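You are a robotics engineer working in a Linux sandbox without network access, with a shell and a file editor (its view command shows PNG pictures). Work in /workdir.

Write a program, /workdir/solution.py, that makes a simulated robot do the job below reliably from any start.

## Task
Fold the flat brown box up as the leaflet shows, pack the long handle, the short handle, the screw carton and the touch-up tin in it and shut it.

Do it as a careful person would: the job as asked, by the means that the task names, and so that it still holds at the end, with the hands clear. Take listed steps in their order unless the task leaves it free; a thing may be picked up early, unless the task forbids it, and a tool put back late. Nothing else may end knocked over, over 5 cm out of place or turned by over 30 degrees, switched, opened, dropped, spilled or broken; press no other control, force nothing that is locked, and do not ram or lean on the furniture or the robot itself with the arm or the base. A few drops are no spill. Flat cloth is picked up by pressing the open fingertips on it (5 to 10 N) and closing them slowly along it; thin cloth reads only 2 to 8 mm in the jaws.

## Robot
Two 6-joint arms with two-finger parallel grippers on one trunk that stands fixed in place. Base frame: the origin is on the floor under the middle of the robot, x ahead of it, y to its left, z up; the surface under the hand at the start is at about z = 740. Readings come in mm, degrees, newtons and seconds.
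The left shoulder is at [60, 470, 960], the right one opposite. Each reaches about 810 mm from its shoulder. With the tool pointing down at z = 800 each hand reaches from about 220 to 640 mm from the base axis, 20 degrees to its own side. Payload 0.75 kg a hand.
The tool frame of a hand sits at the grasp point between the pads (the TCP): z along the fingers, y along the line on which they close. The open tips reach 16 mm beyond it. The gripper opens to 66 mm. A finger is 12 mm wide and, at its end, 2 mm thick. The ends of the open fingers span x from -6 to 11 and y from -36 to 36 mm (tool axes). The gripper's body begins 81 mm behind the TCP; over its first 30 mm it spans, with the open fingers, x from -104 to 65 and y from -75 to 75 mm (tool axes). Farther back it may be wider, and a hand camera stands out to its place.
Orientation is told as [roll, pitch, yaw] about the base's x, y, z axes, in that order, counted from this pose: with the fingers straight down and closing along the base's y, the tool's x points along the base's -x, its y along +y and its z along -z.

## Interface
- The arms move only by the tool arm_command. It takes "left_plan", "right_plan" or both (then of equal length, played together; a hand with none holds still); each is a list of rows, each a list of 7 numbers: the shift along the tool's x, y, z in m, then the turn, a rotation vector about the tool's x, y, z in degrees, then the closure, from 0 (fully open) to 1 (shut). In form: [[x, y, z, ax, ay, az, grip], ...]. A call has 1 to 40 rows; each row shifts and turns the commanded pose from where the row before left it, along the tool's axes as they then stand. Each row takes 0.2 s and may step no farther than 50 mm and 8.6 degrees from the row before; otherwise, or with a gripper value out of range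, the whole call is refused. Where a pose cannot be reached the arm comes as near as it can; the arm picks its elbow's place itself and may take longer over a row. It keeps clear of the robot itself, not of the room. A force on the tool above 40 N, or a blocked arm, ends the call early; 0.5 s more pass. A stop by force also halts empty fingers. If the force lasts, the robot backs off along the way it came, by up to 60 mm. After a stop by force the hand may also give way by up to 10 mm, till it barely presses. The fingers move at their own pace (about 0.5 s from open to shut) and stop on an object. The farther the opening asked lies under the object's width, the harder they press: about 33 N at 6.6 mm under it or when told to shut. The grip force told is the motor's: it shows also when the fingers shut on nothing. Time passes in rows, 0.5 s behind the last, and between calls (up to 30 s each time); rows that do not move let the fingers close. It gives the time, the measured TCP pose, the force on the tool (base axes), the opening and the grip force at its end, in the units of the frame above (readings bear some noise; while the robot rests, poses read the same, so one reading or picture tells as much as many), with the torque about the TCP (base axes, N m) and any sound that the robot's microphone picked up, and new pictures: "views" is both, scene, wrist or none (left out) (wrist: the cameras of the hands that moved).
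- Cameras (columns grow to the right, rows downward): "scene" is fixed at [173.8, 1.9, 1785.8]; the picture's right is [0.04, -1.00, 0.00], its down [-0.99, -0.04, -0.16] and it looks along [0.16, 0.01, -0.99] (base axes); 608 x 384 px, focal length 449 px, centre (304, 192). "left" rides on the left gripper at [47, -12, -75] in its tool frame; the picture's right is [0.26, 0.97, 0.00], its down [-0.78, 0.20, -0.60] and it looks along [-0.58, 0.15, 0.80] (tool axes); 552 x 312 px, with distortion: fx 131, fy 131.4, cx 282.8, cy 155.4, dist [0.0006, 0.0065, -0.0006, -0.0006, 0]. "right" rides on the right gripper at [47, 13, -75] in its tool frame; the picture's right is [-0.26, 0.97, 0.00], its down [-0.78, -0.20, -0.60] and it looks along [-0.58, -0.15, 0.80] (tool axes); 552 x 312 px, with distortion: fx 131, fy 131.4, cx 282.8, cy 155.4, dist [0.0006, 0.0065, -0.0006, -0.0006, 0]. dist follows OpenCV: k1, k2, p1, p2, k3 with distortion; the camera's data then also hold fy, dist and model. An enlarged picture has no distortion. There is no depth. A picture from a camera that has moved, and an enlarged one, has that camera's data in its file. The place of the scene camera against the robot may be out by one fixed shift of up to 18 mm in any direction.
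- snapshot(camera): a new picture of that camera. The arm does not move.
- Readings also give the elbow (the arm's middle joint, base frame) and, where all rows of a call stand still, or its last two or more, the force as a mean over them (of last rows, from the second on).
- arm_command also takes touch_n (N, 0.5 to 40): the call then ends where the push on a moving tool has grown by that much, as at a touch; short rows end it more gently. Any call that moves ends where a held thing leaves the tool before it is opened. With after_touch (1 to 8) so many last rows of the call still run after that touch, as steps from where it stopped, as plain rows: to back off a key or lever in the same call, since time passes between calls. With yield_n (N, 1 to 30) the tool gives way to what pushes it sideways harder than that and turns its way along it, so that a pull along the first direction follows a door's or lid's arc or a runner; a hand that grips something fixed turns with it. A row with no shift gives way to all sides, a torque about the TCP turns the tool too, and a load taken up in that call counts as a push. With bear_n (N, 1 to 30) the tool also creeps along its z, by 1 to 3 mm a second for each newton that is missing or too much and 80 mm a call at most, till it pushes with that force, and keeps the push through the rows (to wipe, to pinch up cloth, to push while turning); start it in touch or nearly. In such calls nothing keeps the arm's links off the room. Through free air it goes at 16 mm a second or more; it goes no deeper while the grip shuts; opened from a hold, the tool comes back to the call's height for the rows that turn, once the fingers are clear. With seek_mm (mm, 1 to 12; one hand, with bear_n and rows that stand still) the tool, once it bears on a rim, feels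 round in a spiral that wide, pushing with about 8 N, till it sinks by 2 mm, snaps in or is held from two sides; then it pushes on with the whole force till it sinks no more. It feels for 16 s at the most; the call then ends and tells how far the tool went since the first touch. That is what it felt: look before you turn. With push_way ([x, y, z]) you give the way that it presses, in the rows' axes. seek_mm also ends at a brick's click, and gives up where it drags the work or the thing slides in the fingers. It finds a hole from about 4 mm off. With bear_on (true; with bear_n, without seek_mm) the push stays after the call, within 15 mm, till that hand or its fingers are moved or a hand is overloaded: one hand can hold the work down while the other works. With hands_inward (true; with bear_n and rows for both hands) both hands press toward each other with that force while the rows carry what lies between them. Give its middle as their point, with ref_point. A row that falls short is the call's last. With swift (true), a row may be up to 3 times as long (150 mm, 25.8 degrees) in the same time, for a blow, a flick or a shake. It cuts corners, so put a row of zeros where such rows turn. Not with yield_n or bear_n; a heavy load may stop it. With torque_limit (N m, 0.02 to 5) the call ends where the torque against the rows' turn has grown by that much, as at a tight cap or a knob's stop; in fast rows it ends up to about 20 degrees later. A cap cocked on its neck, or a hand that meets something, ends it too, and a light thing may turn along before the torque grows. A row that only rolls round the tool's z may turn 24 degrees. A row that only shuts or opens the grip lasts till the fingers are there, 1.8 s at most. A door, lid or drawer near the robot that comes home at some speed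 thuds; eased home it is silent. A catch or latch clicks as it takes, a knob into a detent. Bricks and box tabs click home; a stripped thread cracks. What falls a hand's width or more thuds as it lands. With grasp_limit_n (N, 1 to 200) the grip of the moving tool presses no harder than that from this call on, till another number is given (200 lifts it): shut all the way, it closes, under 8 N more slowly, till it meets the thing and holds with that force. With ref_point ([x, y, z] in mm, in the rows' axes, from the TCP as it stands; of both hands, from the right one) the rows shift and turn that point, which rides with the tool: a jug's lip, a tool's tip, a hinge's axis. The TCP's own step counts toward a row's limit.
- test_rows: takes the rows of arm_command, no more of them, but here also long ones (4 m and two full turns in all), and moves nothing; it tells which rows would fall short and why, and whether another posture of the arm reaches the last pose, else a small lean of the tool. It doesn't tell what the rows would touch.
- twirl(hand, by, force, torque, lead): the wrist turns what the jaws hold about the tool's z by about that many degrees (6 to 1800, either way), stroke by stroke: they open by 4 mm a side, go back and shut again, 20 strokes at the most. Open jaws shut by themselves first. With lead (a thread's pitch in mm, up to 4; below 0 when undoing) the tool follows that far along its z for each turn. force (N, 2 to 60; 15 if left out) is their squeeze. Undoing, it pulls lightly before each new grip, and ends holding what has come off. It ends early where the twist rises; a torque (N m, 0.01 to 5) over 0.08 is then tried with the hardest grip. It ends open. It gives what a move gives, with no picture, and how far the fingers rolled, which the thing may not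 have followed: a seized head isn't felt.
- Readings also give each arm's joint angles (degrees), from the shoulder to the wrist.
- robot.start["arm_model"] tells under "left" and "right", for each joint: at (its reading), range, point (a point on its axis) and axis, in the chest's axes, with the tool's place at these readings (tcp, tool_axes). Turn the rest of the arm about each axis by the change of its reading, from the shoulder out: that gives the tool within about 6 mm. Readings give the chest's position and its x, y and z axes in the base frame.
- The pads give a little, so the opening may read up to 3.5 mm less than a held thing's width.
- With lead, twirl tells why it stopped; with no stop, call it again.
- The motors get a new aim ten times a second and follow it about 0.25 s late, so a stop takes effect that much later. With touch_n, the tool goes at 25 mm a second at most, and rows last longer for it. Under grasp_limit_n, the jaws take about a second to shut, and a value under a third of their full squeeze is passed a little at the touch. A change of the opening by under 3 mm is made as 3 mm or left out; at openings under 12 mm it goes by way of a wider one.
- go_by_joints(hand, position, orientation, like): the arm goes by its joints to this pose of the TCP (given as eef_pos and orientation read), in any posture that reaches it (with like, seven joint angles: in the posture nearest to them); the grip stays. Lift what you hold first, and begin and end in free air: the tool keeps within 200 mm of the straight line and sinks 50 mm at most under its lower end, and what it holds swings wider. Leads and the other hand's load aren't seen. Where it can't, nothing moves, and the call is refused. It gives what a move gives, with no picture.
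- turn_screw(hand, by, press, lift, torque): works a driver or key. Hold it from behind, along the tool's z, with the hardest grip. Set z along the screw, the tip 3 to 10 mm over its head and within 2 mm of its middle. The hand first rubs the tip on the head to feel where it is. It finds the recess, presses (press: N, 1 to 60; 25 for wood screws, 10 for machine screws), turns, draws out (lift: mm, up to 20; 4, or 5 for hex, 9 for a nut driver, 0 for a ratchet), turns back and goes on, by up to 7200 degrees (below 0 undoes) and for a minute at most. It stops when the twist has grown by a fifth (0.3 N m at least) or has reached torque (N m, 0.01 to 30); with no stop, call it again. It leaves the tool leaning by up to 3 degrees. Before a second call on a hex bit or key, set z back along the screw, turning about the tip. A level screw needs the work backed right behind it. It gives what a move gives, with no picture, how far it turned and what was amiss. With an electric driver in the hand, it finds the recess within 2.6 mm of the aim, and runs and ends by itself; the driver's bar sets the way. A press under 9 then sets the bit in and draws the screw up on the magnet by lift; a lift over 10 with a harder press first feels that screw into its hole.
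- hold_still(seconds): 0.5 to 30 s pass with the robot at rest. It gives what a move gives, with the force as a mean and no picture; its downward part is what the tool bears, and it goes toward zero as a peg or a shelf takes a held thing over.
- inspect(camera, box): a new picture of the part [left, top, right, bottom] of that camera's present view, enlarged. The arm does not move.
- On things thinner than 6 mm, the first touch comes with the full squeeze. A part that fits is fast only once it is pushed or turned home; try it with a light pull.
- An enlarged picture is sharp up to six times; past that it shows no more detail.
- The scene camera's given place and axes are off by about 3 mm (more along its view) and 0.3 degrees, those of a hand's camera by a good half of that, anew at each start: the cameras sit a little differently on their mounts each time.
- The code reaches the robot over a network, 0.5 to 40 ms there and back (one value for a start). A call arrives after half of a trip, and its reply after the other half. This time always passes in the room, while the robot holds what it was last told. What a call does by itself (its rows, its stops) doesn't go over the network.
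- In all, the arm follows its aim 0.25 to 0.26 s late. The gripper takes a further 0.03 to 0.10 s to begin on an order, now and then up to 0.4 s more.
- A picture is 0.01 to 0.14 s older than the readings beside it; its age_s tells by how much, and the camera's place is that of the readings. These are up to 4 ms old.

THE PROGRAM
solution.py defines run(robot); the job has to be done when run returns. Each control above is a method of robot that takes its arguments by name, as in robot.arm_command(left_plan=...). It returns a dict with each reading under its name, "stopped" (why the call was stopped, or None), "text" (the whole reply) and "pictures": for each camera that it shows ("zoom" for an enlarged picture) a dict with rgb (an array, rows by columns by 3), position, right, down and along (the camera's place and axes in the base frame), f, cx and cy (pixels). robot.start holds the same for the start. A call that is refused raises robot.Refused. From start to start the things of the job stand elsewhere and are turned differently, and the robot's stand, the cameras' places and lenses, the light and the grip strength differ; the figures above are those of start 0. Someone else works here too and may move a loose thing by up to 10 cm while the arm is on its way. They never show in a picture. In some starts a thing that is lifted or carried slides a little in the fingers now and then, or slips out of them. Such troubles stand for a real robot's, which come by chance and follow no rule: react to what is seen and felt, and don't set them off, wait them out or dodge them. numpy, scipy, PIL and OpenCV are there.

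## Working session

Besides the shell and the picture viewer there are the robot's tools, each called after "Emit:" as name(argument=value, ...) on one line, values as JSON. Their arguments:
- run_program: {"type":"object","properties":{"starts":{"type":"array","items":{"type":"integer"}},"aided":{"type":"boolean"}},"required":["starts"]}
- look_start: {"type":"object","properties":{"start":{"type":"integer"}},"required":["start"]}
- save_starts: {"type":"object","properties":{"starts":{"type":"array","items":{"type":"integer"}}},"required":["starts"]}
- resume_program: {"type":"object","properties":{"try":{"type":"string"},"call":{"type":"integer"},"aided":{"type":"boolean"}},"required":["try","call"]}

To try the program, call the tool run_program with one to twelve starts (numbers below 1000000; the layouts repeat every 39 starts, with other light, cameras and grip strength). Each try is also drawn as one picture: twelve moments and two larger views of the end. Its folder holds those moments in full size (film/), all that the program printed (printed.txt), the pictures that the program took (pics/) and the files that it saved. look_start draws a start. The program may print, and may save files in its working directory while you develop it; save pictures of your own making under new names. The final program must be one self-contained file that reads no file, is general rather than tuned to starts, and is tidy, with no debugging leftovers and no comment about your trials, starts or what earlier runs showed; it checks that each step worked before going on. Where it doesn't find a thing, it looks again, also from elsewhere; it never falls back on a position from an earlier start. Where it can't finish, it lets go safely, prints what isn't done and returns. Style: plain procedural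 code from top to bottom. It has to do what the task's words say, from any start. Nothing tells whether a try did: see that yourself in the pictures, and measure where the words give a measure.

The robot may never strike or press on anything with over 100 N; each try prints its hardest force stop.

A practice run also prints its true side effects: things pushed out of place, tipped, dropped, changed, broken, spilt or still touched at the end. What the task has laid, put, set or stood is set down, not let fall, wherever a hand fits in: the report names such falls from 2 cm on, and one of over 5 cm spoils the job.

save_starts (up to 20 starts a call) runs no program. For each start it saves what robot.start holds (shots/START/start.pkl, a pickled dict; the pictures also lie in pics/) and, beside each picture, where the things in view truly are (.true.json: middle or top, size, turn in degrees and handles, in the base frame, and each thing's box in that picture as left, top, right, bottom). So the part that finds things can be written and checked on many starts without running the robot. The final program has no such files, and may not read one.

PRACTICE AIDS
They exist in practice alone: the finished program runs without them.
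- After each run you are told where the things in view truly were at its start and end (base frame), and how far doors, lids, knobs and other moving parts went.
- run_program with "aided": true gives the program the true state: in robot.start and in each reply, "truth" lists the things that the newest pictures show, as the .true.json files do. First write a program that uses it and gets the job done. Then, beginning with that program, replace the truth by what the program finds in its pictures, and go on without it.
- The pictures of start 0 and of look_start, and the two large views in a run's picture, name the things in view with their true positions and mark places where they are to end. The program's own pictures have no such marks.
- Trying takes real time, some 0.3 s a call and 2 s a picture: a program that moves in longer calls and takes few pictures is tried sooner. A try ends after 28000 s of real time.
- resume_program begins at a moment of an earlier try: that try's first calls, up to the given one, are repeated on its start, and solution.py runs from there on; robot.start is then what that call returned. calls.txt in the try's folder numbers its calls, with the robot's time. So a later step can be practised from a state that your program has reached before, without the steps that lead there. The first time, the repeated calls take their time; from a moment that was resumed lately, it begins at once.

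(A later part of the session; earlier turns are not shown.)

```bash
cd /workdir && cat src/a_base.py src/b_arms.py
```

```text
"""Fold the flat mailer box, pack the two handles, the screw carton and the tin in it, and shut it.

Lengths are in mm, angles in degrees, forces in N. The box frame has its origin on the table under the
middle of the box's floor; u runs across the box, away from the robot, and v along it, toward the lid.

The card springs back by nearly half of any fold and is too thin to pinch off the table. So a panel is
first creased by holding it down and tipping the rest of the box up, and then folded well past its angle.
"""
import cv2
import numpy as np
from scipy.ndimage import map_coordinates
from scipy.optimize import least_squares

TABLE = 740.0
SIDE = {'left': 1, 'right': -1}
END = {-1: 'near', 1: 'far'}

state = {}      # the robot, its last reply, the scene camera's pose and what is known of the table
arms = {}       # for each hand: its calibration, its aim and the pose last commanded
box = {}        # the box's place (x, y, yaw) and the angles of its panels
parts = {}      # the place (x, y, yaw) of each part, or None if it is not seen on the table
packed = set()  # the parts that are in the box


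class Trouble(Exception):
    """A move or a step did not go as planned."""


# ---------------------------------------------------------------- geometry

def rot(x=0.0, y=0.0, z=0.0):
    """The rotation with this rotation vector."""
    return cv2.Rodrigues(np.radians(np.array([x, y, z], float)))[0]


def rotvec(rotation):
    return np.degrees(cv2.Rodrigues(np.ascontiguousarray(rotation))[0].ravel())


def cos_sin(angle):
    return np.cos(np.radians(angle)), np.sin(np.radians(angle))


def placed(place, points):
    """Points of a thing that lies on the table at place (x, y, yaw), in the base frame."""
    return np.asarray(points, float) @ rot(z=place[2]).T + [place[0], place[1], TABLE]


def relative(place, points):
    """The reverse of placed."""
    return (np.asarray(points, float) - [place[0], place[1], TABLE]) @ rot(z=place[2])


def prism(outline, height):
    return np.array([(x, y, z) for z in (0, height) for x, y in outline], float)


def rectangle(x0, x1, y0, y1):
    return [(x0, y0), (x1, y0), (x1, y1), (x0, y1)]


# ---------------------------------------------------------------- the box and the parts

def cut_blank():
    """For each panel: its parent, a point on its hinge, the hinge's axis, and its shape as it lies flat."""
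    panels = {}
    for name, parent, axis, (u0, v0), (u1, v1) in (
            ('floor', None, 0, (101.5, -91.5), (101.5, 91.5)),
            ('front wall', 'floor', -1, (102, -91.5), (102, -139.5)),
            ('wall top', 'front wall', -1, (98.3, -139.5), (98.3, -145.8)),
            ('inner wall', 'wall top', -1, (98.3, -145.8), (95.5, -191.8)),
            ('back wall', 'floor', 1, (101, 91.5), (101, 139.5)),
            ('lid', 'back wall', 1, (97, 139.5), (97, 311.7)),
            ('flap', 'lid', 1, (91.3, 311.7), (80.3, 350.7))):
        panels[name] = (parent, (0, v0, 1.5), (axis, 0, 0), prism([(-u0, v0), (u0, v0), (u1, v1), (-u1, v1)], 3))
    for s, end in END.items():
        for name, parent, hinge, axis, outline in (
                ('side', 'floor', (101.5, 0), (0, -s, 0), rectangle(101.5, 148.7, -88.5, 88.5)),
                ('front ear', end + ' side', (0, -88.5), (-1, 0, 0),
                 [(104, -147.6), (136.7, -147.6), (146.7, -127.5), (146.7, -88.5), (104, -88.5)]),
                ('back ear', end + ' side', (0, 88.5), (1, 0, 0),
                 [(104, 88.5), (146.7, 88.5), (146.7, 123), (136.7, 143), (104, 143)]),
                ('wing', 'lid', (97, 0), (0, -s, 0),
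                 [(97, 145.5), (104, 147), (113, 152.5), (121.5, 162), (129.5, 175), (136.3, 189), (136.3, 289),
                  (97, 304.5)])):
            panels[f'{end} {name}'] = (parent, (s * hinge[0], hinge[1], 1.5), axis,
                                       prism([(s * u, v) for u, v in outline], 3))
    return panels


def handle(length, slot):
    end = length / 2
    blocks = [rectangle(-end, end, 4, 20), rectangle(-end, 16 - end, -20, 4), rectangle(end - 16, end, -20, 4)]
    by_bar = [(x, 12, turn, 16) for x in (0, -14, 14) for turn in (0, 180)]
    by_post = [(x, -10, turn, 16) for x in (8 - end, end - 8) for turn in (90, -90)]
    return dict(solids=[prism(block, 16) for block in blocks], squeeze=25, slot=slot, grips=by_bar + by_post)


PANELS = cut_blank()
LEAFLET = np.array([(x, y, z) for y in (-210, 210) for x, z in ((0, 0), (145, 265))])

# A grip is (x, y, turn of the jaws, width) in the part's frame; a slot is (u, v) in the box.
PARTS = {
    'long handle': handle(144, (0, 56)),
    'short handle': handle(96, (-27, 3)),
    'screw carton': dict(solids=[prism(rectangle(-28, 28, -17, 17), 20)], squeeze=10, slot=(-20, -47),
                         grips=[(0, 0, 0, 34), (0, 0, 180, 34), (0, 0, 90, 56), (0, 0, -90, 56)]),
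    'touch-up tin': dict(solids=[prism([18 * np.array(cos_sin(a)) for a in range(0, 360, 20)], 22)], squeeze=15,
                         slot=(56, -20), grips=[(0, 0, turn, 36) for turn in range(0, 360, 30)])}


def box_solids(angles):
    """The panels in the box frame, folded to these angles."""
    frames = {None: (np.eye(3), np.zeros(3))}
    solids = []
    for name, (parent, hinge, axis, shape) in PANELS.items():
        turn = rot(*np.multiply(axis, angles[name]))
        rotation, shift = frames[parent]
        frames[name] = rotation @ turn, rotation @ (hinge - turn @ hinge) + shift
        solids.append(shape @ frames[name][0].T + frames[name][1])
    return solids


# ---------------------------------------------------------------- the arms

DOWN = np.diag([-1.0, 1.0, -1.0])
FLANGE = rot(y=-90) @ DOWN
UPPER_ARM = np.array([59.55, 0, 300])
FOREARM, HAND = 300.0, 199.7
REACH = 587                                             # of the wrist, with the elbow still a little bent
LOWEST = np.array([-174, -103, 3, -174, -104, -174])
HIGHEST = np.array([174, 69, 177, 174, 125, 174])
STIFFNESS = np.array([130, 180, 350, 80, 200, 20.0])    # N m per radian
TRUNK = 'a hand would meet the trunk'


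def shoulder(hand):
    return np.array([60, 470 * SIDE[hand], 960.0])


def wrist_of(hand, position, rotation):
    """Where the wrist is for this pose of the tool, counted from the shoulder."""
    return position - HAND * rotation[:, 2] - shoulder(hand)


def lowest_corner(rotation, y=0):
    return np.array([np.interp(rotation[2, 0], [-.05, .05], [8, -2]), y, 16])


def leaning(hand, position, rotation):
    """The pose with the hand leaning about its fingertips toward its shoulder, as far as it must to reach."""
    tips = position + rotation @ lowest_corner(rotation)
    for _ in range(35):
        wrist = wrist_of(hand, position, rotation)
        if np.linalg.norm(wrist) < REACH:
            break
        rotation = rotation @ rot(y=np.sign(wrist @ rotation[:, 0]))
        position = tips - rotation @ lowest_corner(rotation)
    return position, rotation


def forward(hand, joints):
    """The TCP's position and rotation for six joint angles."""
    s = -SIDE[hand]
    waist = rot(z=s * joints[0])
    forearm = waist @ rot(y=joints[1] + joints[2] - 90)
    tool = forearm @ rot(x=s * joints[3]) @ rot(y=joints[4]) @ rot(x=s * joints[5]) @ FLANGE
    return shoulder(hand) + waist @ rot(y=joints[1]) @ UPPER_ARM + FOREARM * forearm[:, 0] + HAND * tool[:, 2], tool


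def inverse(hand, position, rotation):
    """The joint angles for a pose, elbow up, or None if it is too far."""
    s = -SIDE[hand]
    wrist = wrist_of(hand, position, rotation)
    upper, span = np.linalg.norm(UPPER_ARM), np.linalg.norm(wrist)
    if not 60 < span < upper + FOREARM - 1:
        return None
    waist, rise = np.degrees([np.arctan2(wrist[1], wrist[0]), np.arcsin(wrist[2] / span)])
    at_shoulder = np.degrees(np.arccos((upper ** 2 + span ** 2 - FOREARM ** 2) / (2 * upper * span)))
    pitch = np.degrees(np.arccos((FOREARM ** 2 + span ** 2 - upper ** 2) / (2 * FOREARM * span))) - rise
    lift = np.degrees(np.arctan2(UPPER_ARM[2], UPPER_ARM[0])) - rise - at_shoulder
    rest = (rot(z=waist) @ rot(y=pitch)).T @ rotation @ FLANGE.T
    roll, bend, twist = np.degrees([np.arctan2(rest[1, 0], -rest[2, 0]), np.arccos(np.clip(rest[0, 0], -1, 1)),
                                    np.arctan2(rest[0, 1], rest[0, 2])])
    return np.array([s * waist, lift, pitch + 90 - lift, s * roll, bend, s * twist])


def joints_for(hand, position, rotation):
    """What the motors have to read for the tool to be truly at this pose, or None if they cannot."""
    joints = inverse(hand, position, rotation)
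    if joints is None:
        return None
    joints = joints - arms[hand]['offsets']
    return joints if (joints > LOWEST).all() and (joints < HIGHEST).all() else None


def read_joints(hand):
    reply = state['reply']
    roll, pitch, yaw = reply[hand + '_orientation']
    return inverse(hand, np.array(reply[hand + '_eef_pos']), rot(z=yaw) @ rot(y=pitch) @ rot(x=roll) @ DOWN)


def true_pose(hand, joints):
    return forward(hand, joints + arms[hand]['offsets'])


def aim(hand):
    return true_pose(hand, arms[hand]['joints'])


def gap_of(hand):
    return state['reply'][hand + '_finger_gap']


def lag_of(hand):
    """How far the tool is from its aim, in the box's axes."""
    return (true_pose(hand, read_joints(hand))[0] - aim(hand)[0]) @ rot(z=box['place'][2])


def play_and_sag(joints):
    """By how much each soft joint trails its command, from friction and from the arm's weight."""
    (c, s), forearm = cos_sin(joints[1]), cos_sin(joints[1] + joints[2])[1]
    tool = forward('right', np.r_[0, joints[1:]])[1][0, 2]
    load = (UPPER_ARM[0] * c + UPPER_ARM[2] * s + 180 * forearm + 50 * tool) / 400
    return np.array([.19, .48 + .7 * load, .45, .2, .22, .2]), np.array([-.09, -1.5 * load, -.2, .28, -.23, -.08])


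def next_row(hand, joints, gap, push):
    """The row that brings the soft arm to these joint angles and makes it press with the force push."""
    arm = arms[hand]
    play, sag = play_and_sag(joints)
    strain = np.zeros(6)
    if push.any():
        here = forward(hand, joints)[0]
        levers = np.array([forward(hand, joints + .01 * unit)[0] - here for unit in np.eye(6)]) / np.radians(10)
        strain = np.degrees(levers @ push / STIFFNESS)
    lead = np.clip(arm['lead'] + 3 * (joints - arm['joints']) + 1.5 * (strain - arm['strain']), -play, play)
    position, rotation = forward(hand, joints + strain + lead + sag)
    start, axes = arm['command']
    shift, turn = (position - start) @ axes, rotvec(axes.T @ rotation)
    share = 1 / max(1, np.linalg.norm(shift) / 49, np.linalg.norm(turn) / 8.5)
    arm.update(joints=joints, gap=gap, push=push, strain=strain, lead=lead,
               command=(start + axes @ shift * share, axes @ rot(*turn * share)))
    return [float(x) for x in (*shift * share / 1000, *turn * share, np.clip(1 - gap / 66, 0, 1))]


def come_to_rest(hand, joints, command):
    arms[hand].update(joints=joints, command=command, lead=np.zeros(6), strain=np.zeros(6), push=np.zeros(3))


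def lay_track(ways, step, turn):
    """Cut the hands' ways into rows of (joints, gap, push); a hand whose way is shorter waits at its end."""
    last = {hand: (*aim(hand), arms[hand]['gap'], arms[hand]['push']) for hand in ways}
    track = []
    for i in range(max(len(way) for way in ways.values())):
        goal, ends, count = {}, {}, 1
        for hand, way in ways.items():
            position, rotation, gap, push = way[min(i, len(way) - 1)]
            goal[hand] = *leaning(hand, position, rotation), gap, push
            ends[hand] = [inverse(hand, *point[:2]) for point in (last[hand], goal[hand])]
            if ends[hand][1] is None:
                raise Trouble(f'the {hand} hand cannot reach that far')
            angle = np.linalg.norm(rotvec(last[hand][1].T @ goal[hand][1]))
            twist = abs(ends[hand][1][5] - ends[hand][0][5])
            count = max(count, np.linalg.norm(goal[hand][0] - last[hand][0]) / step,
                        (angle if twist < 170 else twist + 60) / turn,
                        np.linalg.norm(goal[hand][3] - last[hand][3]) / 5 - .999)
        for share in np.linspace(0, 1, int(np.ceil(count)) + 1)[1:]:
            track.append({})
            for hand in ways:
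                position, gap, push = (last[hand][k] + (goal[hand][k] - last[hand][k]) * share for k in (0, 2, 3))
                rotation = forward(hand, ends[hand][0] + (ends[hand][1] - ends[hand][0]) * share)[1]
                joints = joints_for(hand, position, rotation)
                if joints is None:
                    raise Trouble(f'the {hand} hand cannot go that way')
                track[-1][hand] = joints, gap, push
        last = goal
    return track


def go(left=(), right=(), step=25, turn=6, rubbing=False, **options):
    """Lead the hands through their waypoints (position, rotation, gap, push).

    With rubbing, card is meant to slide through the jaws, so a stop for a thing leaving the tool is passed over.
    """
    ways = {hand: way for hand, way in (('left', left), ('right', right)) if way}
    track = lay_track(ways, step, turn)
    while track:
        rows = {hand + '_plan': [next_row(hand, *point[hand]) for point in track[:40]] for hand in ways}
        reply = state['reply'] = state['robot'].arm_command(**rows, **options)
        stop, done = reply['stopped'], 40
        if stop or 'out of reach' in reply['text']:
            state['adrift'] = True
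            for hand in SIDE:
                joints = read_joints(hand)
                come_to_rest(hand, joints, forward(hand, joints + play_and_sag(joints)[1]))
            if not (rubbing and stop and 'held thing' in stop):
                raise Trouble(stop or (TRUNK if "robot's body" in reply['text'] else 'a pose was out of reach'))
            done = min(max(1, int(stop.split()[3]) - 1), max(1, len(track) - 1))
        state['clicks'] += str(reply.get('heard')).count('click')
        track = track[done:]


def swing(hand, position, rotation):
    """Go to a pose in free air by the joints, which also makes the commanded pose known exactly."""
    joints = joints_for(hand, *leaning(hand, position, rotation))
    if joints is None:
        raise Trouble(f'the {hand} hand cannot reach that pose')
    position, rotation = forward(hand, joints)
    turned = rotation @ DOWN
    angles = np.degrees([np.arctan2(turned[2, 1], turned[2, 2]), -np.arcsin(turned[2, 0]),
                         np.arctan2(turned[1, 0], turned[0, 0])])
    state['reply'] = state['robot'].go_by_joints(hand=hand, position=position.tolist(), orientation=angles.tolist(),
                                                 like=np.insert(joints, 2, 0).tolist())
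    come_to_rest(hand, joints, (position, rotation))


def waypoint(point, rotation, finger=0, gap=0, push=(0, 0, 0), place=None):
    """The waypoint that puts a fingertip's lowest corner at a point; all is given in the frame of the box (or place).

    finger is 1 or -1 for the pad on that side of the tool's y, 0 for the middle between the pads.
    """
    place = box['place'] if place is None else place
    axes = rot(z=place[2])
    return placed(place, point - rotation @ lowest_corner(rotation, finger * gap / 2)), axes @ rotation, gap, axes @ push


def across(hand, point, tilt=0, lean=25, finger=0, gap=0, push=(0, 0, 0)):
    """A waypoint with the jaws closing along u. The hand tilts toward +u and leans toward its own shoulder."""
    s = SIDE[hand]
    return waypoint(point, rot(y=tilt) @ rot(x=-s * lean) @ rot(z=-s * 90) @ DOWN, s * finger, gap, push)


def along(point, tilt=0, finger=0, gap=0, push=(0, 0, 0)):
    """A waypoint with the jaws closing along v. The hand tilts toward +v."""
    return waypoint(point, rot(x=-tilt) @ DOWN, finger, gap, push)


def stay(hand, gap=None, push=(0, 0, 0), rise=0):
    """A waypoint at the hand's present aim, or above it."""
    position, rotation = aim(hand)
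    return position + [0, 0, rise], rotation, arms[hand]['gap'] if gap is None else gap, rot(z=box['place'][2]) @ push


def let_go():
    """After trouble: loosen whatever is held and take the hands straight up."""
    for rise in (0, 30, 30, 40):
        for hand in SIDE:
            holding = state['reply'][hand + '_grasp_force'] > 3 and gap_of(hand) > 1
            gap = min(66, gap_of(hand) + 20) if holding else arms[hand]['gap']
            if aim(hand)[0][2] < TABLE + 230:
                try:
                    go(**{hand: [stay(hand, gap, rise=rise)] * 2}, step=10, rubbing=True, grasp_limit_n=200)
                except Trouble as trouble:
                    print(f'While letting go: {trouble}')
```

```bash
cd /workdir && cat src/e_fold.py
```

```text
# ---------------------------------------------------------------- placing the box

# For each kind of work: the best y for the box; how far from its middle the hands work toward the trunk, and between
# which v; how far the table has to back it there; and how far the sides and the wings reach toward the leaflet.
NEEDS = {'near side': (30, 114, (30, 30), 132, 158, 146), 'far side': (30, 100, (30, 30), 105, 160, 192),
         'ears': (30, 108, (-90, 110), 105, 150, 146), 'tray': (-50, 121, (20, 225), 132, 110, 146)}


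def drawback(place, work):
    """How badly a place suits this work: the box should lie clear of the trunk, the table's edge and the leaflet."""
    best_y, inward, ends, backed, side, wing = NEEDS[work]
    x, y, yaw = place
    u, v, _ = relative(place, placed(state['leaflet'], np.linspace(LEAFLET[0], LEAFLET[2], 85))).T
    reach = np.interp(v, [-200, -150, 150, 190, 300, 360], [105, side, side, 146, wing, wing - 50])
    on_leaflet = (reach - u)[(v > -200) & (v < 360)].max(initial=0)
    nearest = placed(place, [(-inward, end, 0) for end in ends])[:, 0].min()
    too_near = max(0, state['trunk'] - nearest, state['edge'] + backed - inward - nearest)
    awkward = max(x - 398, .3 * (386 - x), 0) + .4 * abs(y - best_y) + abs(yaw) * (.6 + .06 * abs(yaw))
    return 1.5 * on_leaflet + 4 * too_near + awkward


def work_place(work):
    places = [(x, NEEDS[work][0], yaw) for x in range(356, 431, 2) for yaw in range(-12, 13)]
    return np.array(min(places, key=lambda place: drawback(place, work)), float)


def fingertip(hand, place, spot, push):
    """A waypoint for the shut fingertips at a spot on the box, leaning toward the shoulder as far as needed."""
    point = placed(place, spot)
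    bearing = np.degrees(np.arctan2(*(point - shoulder(hand))[1::-1]))
    lean = np.degrees(np.arcsin(np.clip((np.linalg.norm((point - shoulder(hand))[:2]) - 560) / 216, .15, .75)))
    rotation = rot(z=bearing) @ rot(y=-lean) @ DOWN
    return waypoint(point - [0, 0, TABLE], rotation, 0, 0, push, place=(0, 0, 0))


def slide_blank(goal):
    """Press the box down with a fingertip of each hand and slide it to the goal."""
    start, spots = box['place'], {}
    for hand, v in (('left', 240), ('right', -115 if box['angles']['front wall'] < 5 else -35)):
        u = min(range(-80, 81, 10), key=lambda u: abs(placed(start, [u, v, 0])[0] - 370) + abs(u) / 4)
        spots[hand] = np.array([u, v, 3.0])

    def both(place, rise=0, press=0, drag=0):
        ways = {}
        for hand, spot in spots.items():
            travel = placed(goal, spot) - placed(start, spot)
            push = drag * travel / max(np.linalg.norm(travel), 5) - [0, 0, press]
            ways[hand] = fingertip(hand, place, spot + [0, 0, rise], push)
        return ways

    def follow(points, **options):
        go([point['left'] for point in points], [point['right'] for point in points], **options)

    follow([both(start, 80), both(start, 30), both(start, 8)], step=20, turn=8)
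    follow([both(start), both(start, 0, 8)], step=3)
    follow([both(start + (goal - start) * share, 0, 8, 4) for share in [*np.linspace(0, 1, 6), 1, 1, 1]], step=8)
    follow([both(goal, 0, 4), both(goal), both(goal, 15), both(goal, 70)], step=15)
    box['place'] = goal


def front_wall_grip(gap, rise=0, push=(0, 0, 0)):
    return along([0, -88, 22 + rise], gap=gap, push=push)


def take_front_wall():
    """Grip the front wall lightly: a hard pinch works its tabs out of their slots."""
    go(right=[front_wall_grip(44, 60), front_wall_grip(44)] + [front_wall_grip(0)] * 4, step=15, grasp_limit_n=14)


def leave_front_wall():
    go(right=[front_wall_grip(0)] * 2 + [front_wall_grip(44)] * 2 + [front_wall_grip(44, 60)], step=12)


def carry_tray(goal):
    """Take the folded tray by its front wall and slide it to the goal."""
    take_front_wall()
    box['place'] = goal
    leave_front_wall()


# ---------------------------------------------------------------- sides and wings

def crease_near_side():
    """The right hand holds the near side down while a left fingertip lifts the opposite edge of the flat box."""
    def hold(rise, push=(0, 0, 0)):
        return across('right', [-110, 30, 3 + rise], 2, 28, push=push)

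    def edge(angle, away=0, rise=0, push=(0, 0, 0)):
        (c, s), length = cos_sin(angle), 250.2 + away
        return across('left', [length * c + 1.5 * s - 101.5, 30, 1.5 + length * s - 1.5 * c + rise], 5 - .8 * angle, 28,
                      1, 66, push)

    def lift(angle, force):
        c, s = cos_sin(angle)
        return edge(angle, push=force * np.array([-c - .29 * s, 0, .29 * c - s]))

    firm = hold(0, (5, 0, -16))
    go([edge(0, 5, 70), edge(0, 5, 8)], [hold(70), hold(8)], step=15)
    go([edge(0, 5), edge(0, 5, push=(0, 0, -3)), edge(0, push=(-7, 0, -2))], [hold(0), hold(0, (4, 0, -16)), firm], step=3)
    go([lift(angle, 7) for angle in [*np.linspace(0, 46, 14)[1:], *[46] * 10]], [firm], step=10)
    shares = np.linspace(1, 0, 7)[1:]
    go([lift(22 + 24 * share, 1 + 6 * share) for share in shares] + [edge(22, 15)] * 2 + [edge(10, 15, 30), edge(10, 15, 70)],
       [hold(0, (5 * share, 0, -8 - 8 * share)) for share in shares] + [hold(0, (0, 0, -6)), hold(10), hold(50)], step=15)
    box['angles']['near side'] = 21


def tip_up(grip, hold):
    """Tip the box up by a wall and lower it again, while the other hand holds a panel down.

    grip(angle, gap, rise) and hold(rise, press) give the waypoints of the two hands.
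    """
    angles = np.linspace(0, 56, 12)
    return [([grip(0, 44, 70), grip(0, 44, 35), grip(0, 44)], [hold(70), hold(8), hold(0)]),
            ([grip(0, 44), grip(0), grip(0)], [hold(0, 1)]),
            ([grip(angle) for angle in [*angles[1:], *[56] * 8]], [hold(4 * cos_sin(angle)[1], 1) for angle in angles[1:]]),
            ([grip(angle) for angle in angles[-2::-1]] + [grip(0), grip(0, 40), grip(0, 40, 70)],
             [hold(np.interp(angle, [0, 25], [14, 3]), np.interp(angle, [20, 40], [0, 1])) for angle in angles[-2::-1]]
             + [hold(20), hold(60), hold(70)])]


def crease_sideways(s, kind):
    """The left hand holds a side or a wing down while the right tips the box up by the opposite side wall."""
    hinge, v, grip_v = {'side': (101.5, 30, 30), 'wing': (97, 225, 20)}[kind]

    def hold(rise, press=0):
        return across('left', [s * (hinge + 9), v, 3 + rise], 4 * s, 20 if kind == 'wing' else 28, push=(0, 0, -9 * press))

    def grip(angle, gap=0, rise=0):
        c, k = cos_sin(angle)
        return across('right', [s * (103 - 204.5 * c + 20 * k), grip_v, 204.5 * k + 20 * c + rise],
                      s * max(.7 * angle, 5 * s), gap=gap)

    for gripping, holding in tip_up(grip, hold):
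        go(holding, gripping, step=12)
    box['angles'][f'{END[s]} {kind}'] = 21


def fold_over(s, kind):
    """Fold a creased side or wing as far inward as it goes, while the other hand anchors the box."""
    hinge, length, v = {'side': (101.5, 47.2, 30), 'wing': (97, 39.3, 200)}[kind]
    pusher, holder = ('right', 'left') if s < 0 else ('left', 'right')

    def pad(angle, away=0, rise=0, force=0):
        (c, k), below = cos_sin(angle), np.interp(angle, [45, 90], [8, 12])
        radius, drop = (length, below) if angle < 90 else (length - below, 0)
        point = [s * (hinge + radius * c + 1.5 * k + away), v, max(radius * k + 1.5 - 1.5 * c - drop, 5) + rise]
        c, k = cos_sin(max(angle - 90, 0))
        lean = np.interp(angle, [25, 70], [5, 28]) if s < 0 else 28     # upright, the gripper passes over the trunk
        return across(pusher, point, -s * np.interp(angle, [90, 150], [2, -20]), lean, s, 66,
                      (-s * force * c, 0, -force * k))

    def anchor(against=0, rise=0, press=16):
        if s < 0:
            return across(holder, [hinge + 8.5, v, 3 + rise], 0, 28, push=(-.6 * against, 0, -press))
        return across(holder, [-hinge, v, 16 + rise], 5, 28, gap=0 if press else 44, push=(.55 * against, 0, -press / 2))

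    go(**{pusher: [pad(16, 9, 70), pad(16, 9, 8)], holder: [anchor(0, 70, 0), anchor(0, 8, 0)]}, step=15)
    go(**{pusher: [pad(16, 9), pad(16, 9), pad(16, 2)], holder: [anchor(0, 0, 0), anchor()]}, step=3)
    force = 8
    for start, end in ((16, 40), (40, 65), (65, 100), (100, 140), (140, 178)):
        angles = np.linspace(start, end, 6)
        go(**{pusher: [pad(angle, force=force) for angle in angles],
              holder: [anchor(force * cos_sin(max(angle - 90, 0))[0]) for angle in angles]}, step=4)
        c, k = cos_sin(max(end - 90, 0))
        force = np.clip(force + .6 * lag_of(pusher) @ [s * c, 0, k], 3, 14)
    go(**{pusher: [pad(180, force=10)] * 12, holder: [anchor()]})
    go(**{pusher: [pad(angle) for angle in np.linspace(165, 85, 6)]}, step=8)
    go(**{pusher: [pad(85, 20), pad(85, 20, 60)], holder: [anchor(0, 0, 0), anchor(0, 70, 0)]}, step=10)
    box['angles'][f'{END[s]} {kind}'] = 84 if kind == 'side' else 96


def floor_hold(hand, u, v, rise, press=0):
    return along([u, v, 3 + rise], 30 * SIDE[hand], push=(0, 0, -press))


# ---------------------------------------------------------------- ears and front wall

def fold_ear(s, which):
    """Sweep an ear inward with one open finger, low down, while the other hand holds the floor."""
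    e, pusher, holder = (-1, 'right', 'left') if which == 'front' else (1, 'left', 'right')

    def pad(angle, rise=0, force=0, away=0, inward=0):
        (c, k), radius = cos_sin(angle), np.interp(angle, [80, 120], [38, 42]) - inward
        behind = np.interp(angle, [0, 90, 130, 170], [2, 7, 8, 10])
        point = [s * (102 - radius * k + behind * c + away), e * (93 + radius * c + behind * k),
                 np.interp(angle, [80, 120], [8, 28]) + rise]
        return across(pusher, point, s * min(angle / 6, 5), 24, s, 66, (-s * c * force, -e * k * force, 0))

    holding = [floor_hold(holder, -35 * s, -5 * e, *step) for step in ((70,), (8,), (3,), (0,), (0, 16))]
    go(**{pusher: [pad(0, rise, away=17, inward=46) for rise in (70, 45, 0)], holder: holding[:3]}, step=15)
    go(**{holder: holding[3:]}, step=3)
    angles = [*np.linspace(0, 90, 9)[1:], *np.linspace(90, 162, 9)]
    go(**{pusher: [pad(0, away=8, inward=30), pad(0)] + [pad(angle, force=2.5) for angle in angles]}, step=6)
    go(**{pusher: [pad(163, force=2)] * 8 + [pad(150), pad(130), pad(110), pad(100, 45)]}, step=8)
    go(**{holder: holding[3::-1]}, step=15)
    box['angles'][f'{END[s]} {which} ear'] = 88


def pinch_back_ear(s):
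    """Pinch a back ear flat against its side, so that it stays out of the back wall's way."""
    def jaws(v, inward, outward, rise=0):
        return across('left', [s * (101.5 + (outward - inward) / 2), v, 16 + rise], -3, 24, gap=max(0, inward + outward))

    holding = [floor_hold('right', -35 * s, -5, *step) for step in ((70,), (8,), (3,), (0,), (0, 16))]
    go([jaws(118, 36, 18, 70), jaws(118, 36, 18, 50)], holding, step=12)
    sweep = [jaws(118, 36, 18), jaws(95, 36, 18), jaws(80, 34, 16), jaws(67, 26, 11), jaws(57, 15, 6)]
    go(sweep + [jaws(55, 1, -1)] * 12, step=8)
    go(sweep[:1:-1] + [jaws(85, 34, 16, 55)], step=10, rubbing=True)
    go(right=holding[3::-1], step=15)
    box['angles'].update({f'{END[s]} side': 88, f'{END[s]} back ear': 93})


def crease_front():
    """The right hand holds the front wall down while the left tips the box up by its near side."""
    def hold(rise, press=0):
        return floor_hold('right', 0, -101, rise, 14 * press)

    def grip(angle, gap=0, rise=0):
        c, k = cos_sin(angle)
        return across('left', [-104, 120 * c - 21 * k - 88, 120 * k + 21 * c + rise], -3, 35 - angle / 2, gap=gap)

    for gripping, holding in tip_up(grip, hold):
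        go(gripping, holding, step=12)
    box['angles']['front wall'] = 22


def roll_front():
    """Push the front wall up, roll the inner wall over the ears, pinch it home and press its tabs into their slots.

    Meanwhile the left hand holds the far side upright, which stops the wall from being pushed in over the floor.
    """
    def hold(press=0, against=0, gap=0, rise=0):
        return across('left', [101.5, 30, 16 + rise], -3, gap=gap, push=(0, -against, -press))

    def inner_pad(v, z, tilt, gap, push=(0, 0, 0)):
        return along([56, v, z], -tilt, 1, gap, push)

    def raising(angle, away=0, rise=0, force=0):
        (c, s), (bent_c, bent_s) = cos_sin(angle), cos_sin(angle + bend)
        length, drop = (52.3, 10 + 1.5 * bent_c) if angle + bend < 90 else (42.3, 1.5 * bent_c)
        return inner_pad(-93.5 - 48 * c - length * bent_c - 1.5 * bent_s - away,
                         1.5 + 48 * s + length * bent_s - drop + rise,
                         np.interp(angle, [20, 90], [22, 12]), np.interp(angle, [55, 90], [0, 44]), (0, force, 0))

    def backing(angle, away=0, rise=0, force=0):
        c, s = cos_sin(angle)
        return along([56, -93 - 38 * c - away, 38 * s + rise], -30, -1, 58, (0, force, 0))

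    def rolling(slope):
        """The pad on the inner wall, when that points this far below the level."""
        (c, s), (top_c, top_s) = cos_sin(slope), cos_sin(np.interp(slope, [-90, -10], [5, 50]))
        v = -91.5 + 6.3 * top_s + 37.5 * c + np.interp(slope, [-90, 0, 90], [-3.5, 0, 1.5])
        gap = max(44 * (slope < 0), v + np.interp(slope, [0, 12], [102, 92]))
        force = np.interp(slope, [-90, -50, 0, 25, 60], [4.5, 6, 6.5, 5.5, 0])
        return inner_pad(v, 49.5 + 6.3 * top_c - 37.5 * s + 1.5 * c, np.interp(slope, [30, 70], [12, 0]), gap,
                         (0, -force * min(s, 0), -force * c))

    def pinch(tilt=0, press=0, z=14):
        return along([56, -88, z], tilt, push=(0, 0, -press))

    def ridge(rise, press=0):
        return across('left', [-72, -83, 53 + rise], -13, 22, push=(0, 0, -press))

    start, bend = box['angles']['front wall'], box['angles']['wall top'] + box['angles']['inner wall']
    lift, slope = (backing, 15) if bend > 80 else (raising, bend - 90)
    state['clicks'] = 0
    go([hold(gap=44, rise=rise) for rise in (70, 35, 0)], [lift(start - 2, 10 + bend / 10, rise) for rise in (60, 10, 0)],
       step=15, grasp_limit_n=200)
    go([hold(gap=44), hold(), hold(), hold(12)], [lift(start - 2, 8), lift(start - 2, 3)], step=3)
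    go([hold(12, 2)], [lift(angle, force=4) for angle in np.linspace(start - 2, 90, 11)], step=6)
    for last in (-40, -15, 0, 15, 30, 45, 60, 90):
        if slope < last:
            go([hold(12, 5 * (last < 0))], [rolling(at) for at in np.linspace(slope, last, 6)], step=5, rubbing=True)
            box['angles'].update({'front wall': 52, 'wall top': 25 + .25 * last, 'inner wall': 25 + .25 * last})
            slope = last
        if lag_of('right')[2] > 27:
            raise Trouble('the inner wall does not go down')
    go(right=[pinch()] * 5, step=5, rubbing=True)
    for _ in range(8):      # if the tabs stick on the floor, working the jaws like a ratchet lifts them
        if gap_of('right') > 11 and not state['clicks']:
            go(right=[pinch(8, z=6)] * 3 + [pinch(4, z=18)] + [pinch(4 - gap_of('right'), z=18)] * 4 + [pinch()],
               turn=3, rubbing=True)
    if not 6.5 < gap_of('right') < 22 and not state['clicks']:
        raise Trouble('the inner wall does not lie against the ears')
    go([hold(), hold(gap=40), hold(gap=40), hold(gap=40, rise=60), across('left', [-15, 45, 75], -8), ridge(35), ridge(5)],
       step=15, rubbing=True)
    for press in (16, 20, 24, 27):
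        if not state['clicks']:
            go([ridge(2)], [pinch(-5), pinch(), pinch(), pinch()], turn=3, rubbing=True, grasp_limit_n=200)
            go([ridge(0), ridge(0, 8), ridge(0, 8)] + [ridge(0, press)] * 4, [pinch()] * 3 + [pinch(0, 8)],
               step=3, rubbing=True, grasp_limit_n=14)
    if state['clicks']:
        box['angles'].update({'front wall': 90, 'wall top': 80, 'inner wall': 100})
    go([ridge(0), ridge(30), ridge(70)], [pinch()], rubbing=True)
    go(right=[stay('right', 50), stay('right', 50), stay('right', 50, rise=70)])


def seat_front():
    """Press the front wall's ridge down, so that the tabs sit deep in their slots."""
    def ridge(rise, press=0):
        return across('right', [0, -89, 52 + rise], 0, 4, push=(0, 0, -press))

    go(right=[ridge(50), ridge(6)], turn=8)
    go(right=[ridge(0, press) for press in (0, 12, 18, 24) for _ in range(5)], step=3)
    go(right=[ridge(0), ridge(60)], step=15)


# ---------------------------------------------------------------- flap and lid

def fold_flap():
    """The right hand tips the box so that the flap comes off the table; the left takes it and bends it up."""
    def wall(tip):
        c, k = cos_sin(tip)
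        return along([0, 5 * c - 22 * k - 93, 5 * k + 22 * c], -tip)

    def flap(tip, angle, gap=0, away=0, push=(0, 0, 0)):
        (c, k), (flap_c, flap_k) = cos_sin(.92 * tip), cos_sin(angle)
        return along([0, 404.7 * c - 93 + (11 + away) * flap_c, 404.7 * k + 1.5 + (11 + away) * flap_k], 90 - angle,
                     gap=gap, push=push)

    go([along([0, 330, 184], 30, gap=66)], grasp_limit_n=200)
    take_front_wall()
    go([along([0, 400, 184], 45, gap=66), flap(16, 30, 66, 60)], [wall(8), wall(16)], step=20)
    go([flap(16, 30, 66)] * 2 + [flap(16, 30)] * 3, step=10)
    tips = np.linspace(16, 0, 7)[1:]
    go([flap(tip, 75 - tip * 45 / 16) for tip in tips], [wall(tip) for tip in tips], step=10)
    go([flap(0, angle, push=(0, 0, -3)) for angle in (90, 110, 130, 130, 130, 130, 130)])
    go([flap(0, 105), flap(0, 80), flap(0, 78, 30), flap(0, 78, 30), flap(0, 78, 30, 60)], step=12)
    leave_front_wall()
    box['angles']['flap'] = 67


def on_lid(back, lid, distance, height):
    """The point (u = 0) at this distance from the lid's hinge and height over its inner face's plane."""
    (back_c, back_s), (c, s) = cos_sin(back), cos_sin(back + lid)
    return np.array([0, 91.5 + 48 * back_c + distance * c - height * s, 1.5 + 48 * back_s + distance * s + height * c])


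def crease_lid():
    """Lift the lid by a wing, so that it stays high enough for a finger to get under it."""
    def wing(angle, gap=0, away=0):
        return across('left', on_lid(.85 * angle, .15 * angle, 95, 18 + away) + [-95, 0, 0], 5, 25 - .7 * angle, gap=gap)

    take_front_wall()
    go([wing(0, 40, 70), wing(0, 40), wing(0, 40)], step=15)
    go([wing(0)] * 9, [front_wall_grip(0, push=(0, 0, -6))], grasp_limit_n=15)
    go([wing(angle) for angle in [*np.linspace(0, 78, 14)[1:], *[78] * 12]], step=12)
    go([wing(65), wing(50), wing(38), wing(32, 30), wing(32, 30), wing(32, 30, 60)], step=12, grasp_limit_n=200)
    leave_front_wall()
    box['angles']['back wall'] = 22


def raise_lid():
    """Get a finger behind the lid, push the back wall upright and bend the lid over until it hangs above the tray."""
    def behind(back, lid, distance, away=0):
        point = on_lid(back, lid, distance, -1.5 - away)
        return along([0, point[1], max(point[2], 50)], np.interp(back + lid, [30, 90, 150], [72, 42, 50]))

    back, lid = box['angles']['back wall'], box['angles']['lid']
    take_front_wall()
    go([along([0, 360, 220], 30, gap=0), behind(back, lid, 225, 35), behind(back, lid, 148, 25)], step=20)
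    go([behind(back + (90 - back) * share, lid + 10 * share, np.interp(share, [.4, 1], [148, 95]))
        for share in np.linspace(0, 1, 11)], [front_wall_grip(0, push=(0, 0, -6))], step=10)
    go(right=[front_wall_grip(40), front_wall_grip(40), front_wall_grip(40, 40), along([0, -130, 70], -25, gap=40),
              along([0, -104, 12], -35), along([0, -97, 12], -35)], step=15)
    go([behind(90, angle, 85) for angle in np.linspace(min(lid + 12, 60), 60, 9)], step=8)
    if lag_of('left')[2] > 15:
        raise Trouble('the lid does not go down')


def tuck_flap():
    """With one right finger on the lid and the other pushing the flap in, shut the lid; the left backs the box."""
    def jaws(ajar, inward, gap, tilt, against=0, press=0, rise=0):
        return along(on_lid(90, 90 - ajar, 172.2 - inward, -1.5) + [0, 0, rise], tilt, 1, gap, (0, against, -press))

    def backing(away, z=38, against=0):
        return along([0, 94 + away, z], 25, push=(0, -against, 0))

    go(right=[along([0, -125, 20], -30), along([0, -125, 150], -10, gap=66), jaws(32, 28, 66, -4, rise=22),
              jaws(32, 28, 66, -4, rise=3), jaws(23, 28, 66, -4)], step=12)
    go([along([0, 45, 125], 45), backing(14, 90), backing(14), backing(2), backing(0)], step=12)
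    go(right=[jaws(18, 28, 66, -4)], step=5)
    force = 7
    go([backing(0, against=force)], [jaws(18, 46, 44, -4, force)] * 2, step=3, rubbing=True)
    force = np.clip(force - lag_of('right')[1], 2, 14)
    go([backing(0, against=force)], [jaws(18, 46, 44, -4, force)] * 3 + [jaws(8, 46, 44, -14, force, 2)] * 4,
       step=3, rubbing=True)
    go([backing(0, against=1)], [jaws(7, 46, 66, -6, 0, 3)] * 2, step=3, rubbing=True)
    go([backing(0, against=3)], [jaws(0, 46, 66, 0, 0, press) for press in (3, 10, 16) for _ in range(3)], step=5, rubbing=True)
    go([backing(6)], [jaws(0, 46, 66, 0), jaws(0, 46, 66, 0, rise=15)], step=5, rubbing=True)
    go([backing(15, 90), backing(60, 160)], [jaws(0, 46, 66, 0, rise=70)], rubbing=True)


def shut_lid():
    raise_lid()
    tuck_flap()
    box['angles'].update({'back wall': 90, 'lid': 90, 'flap': 88, 'near wing': 90, 'far wing': 90})
```

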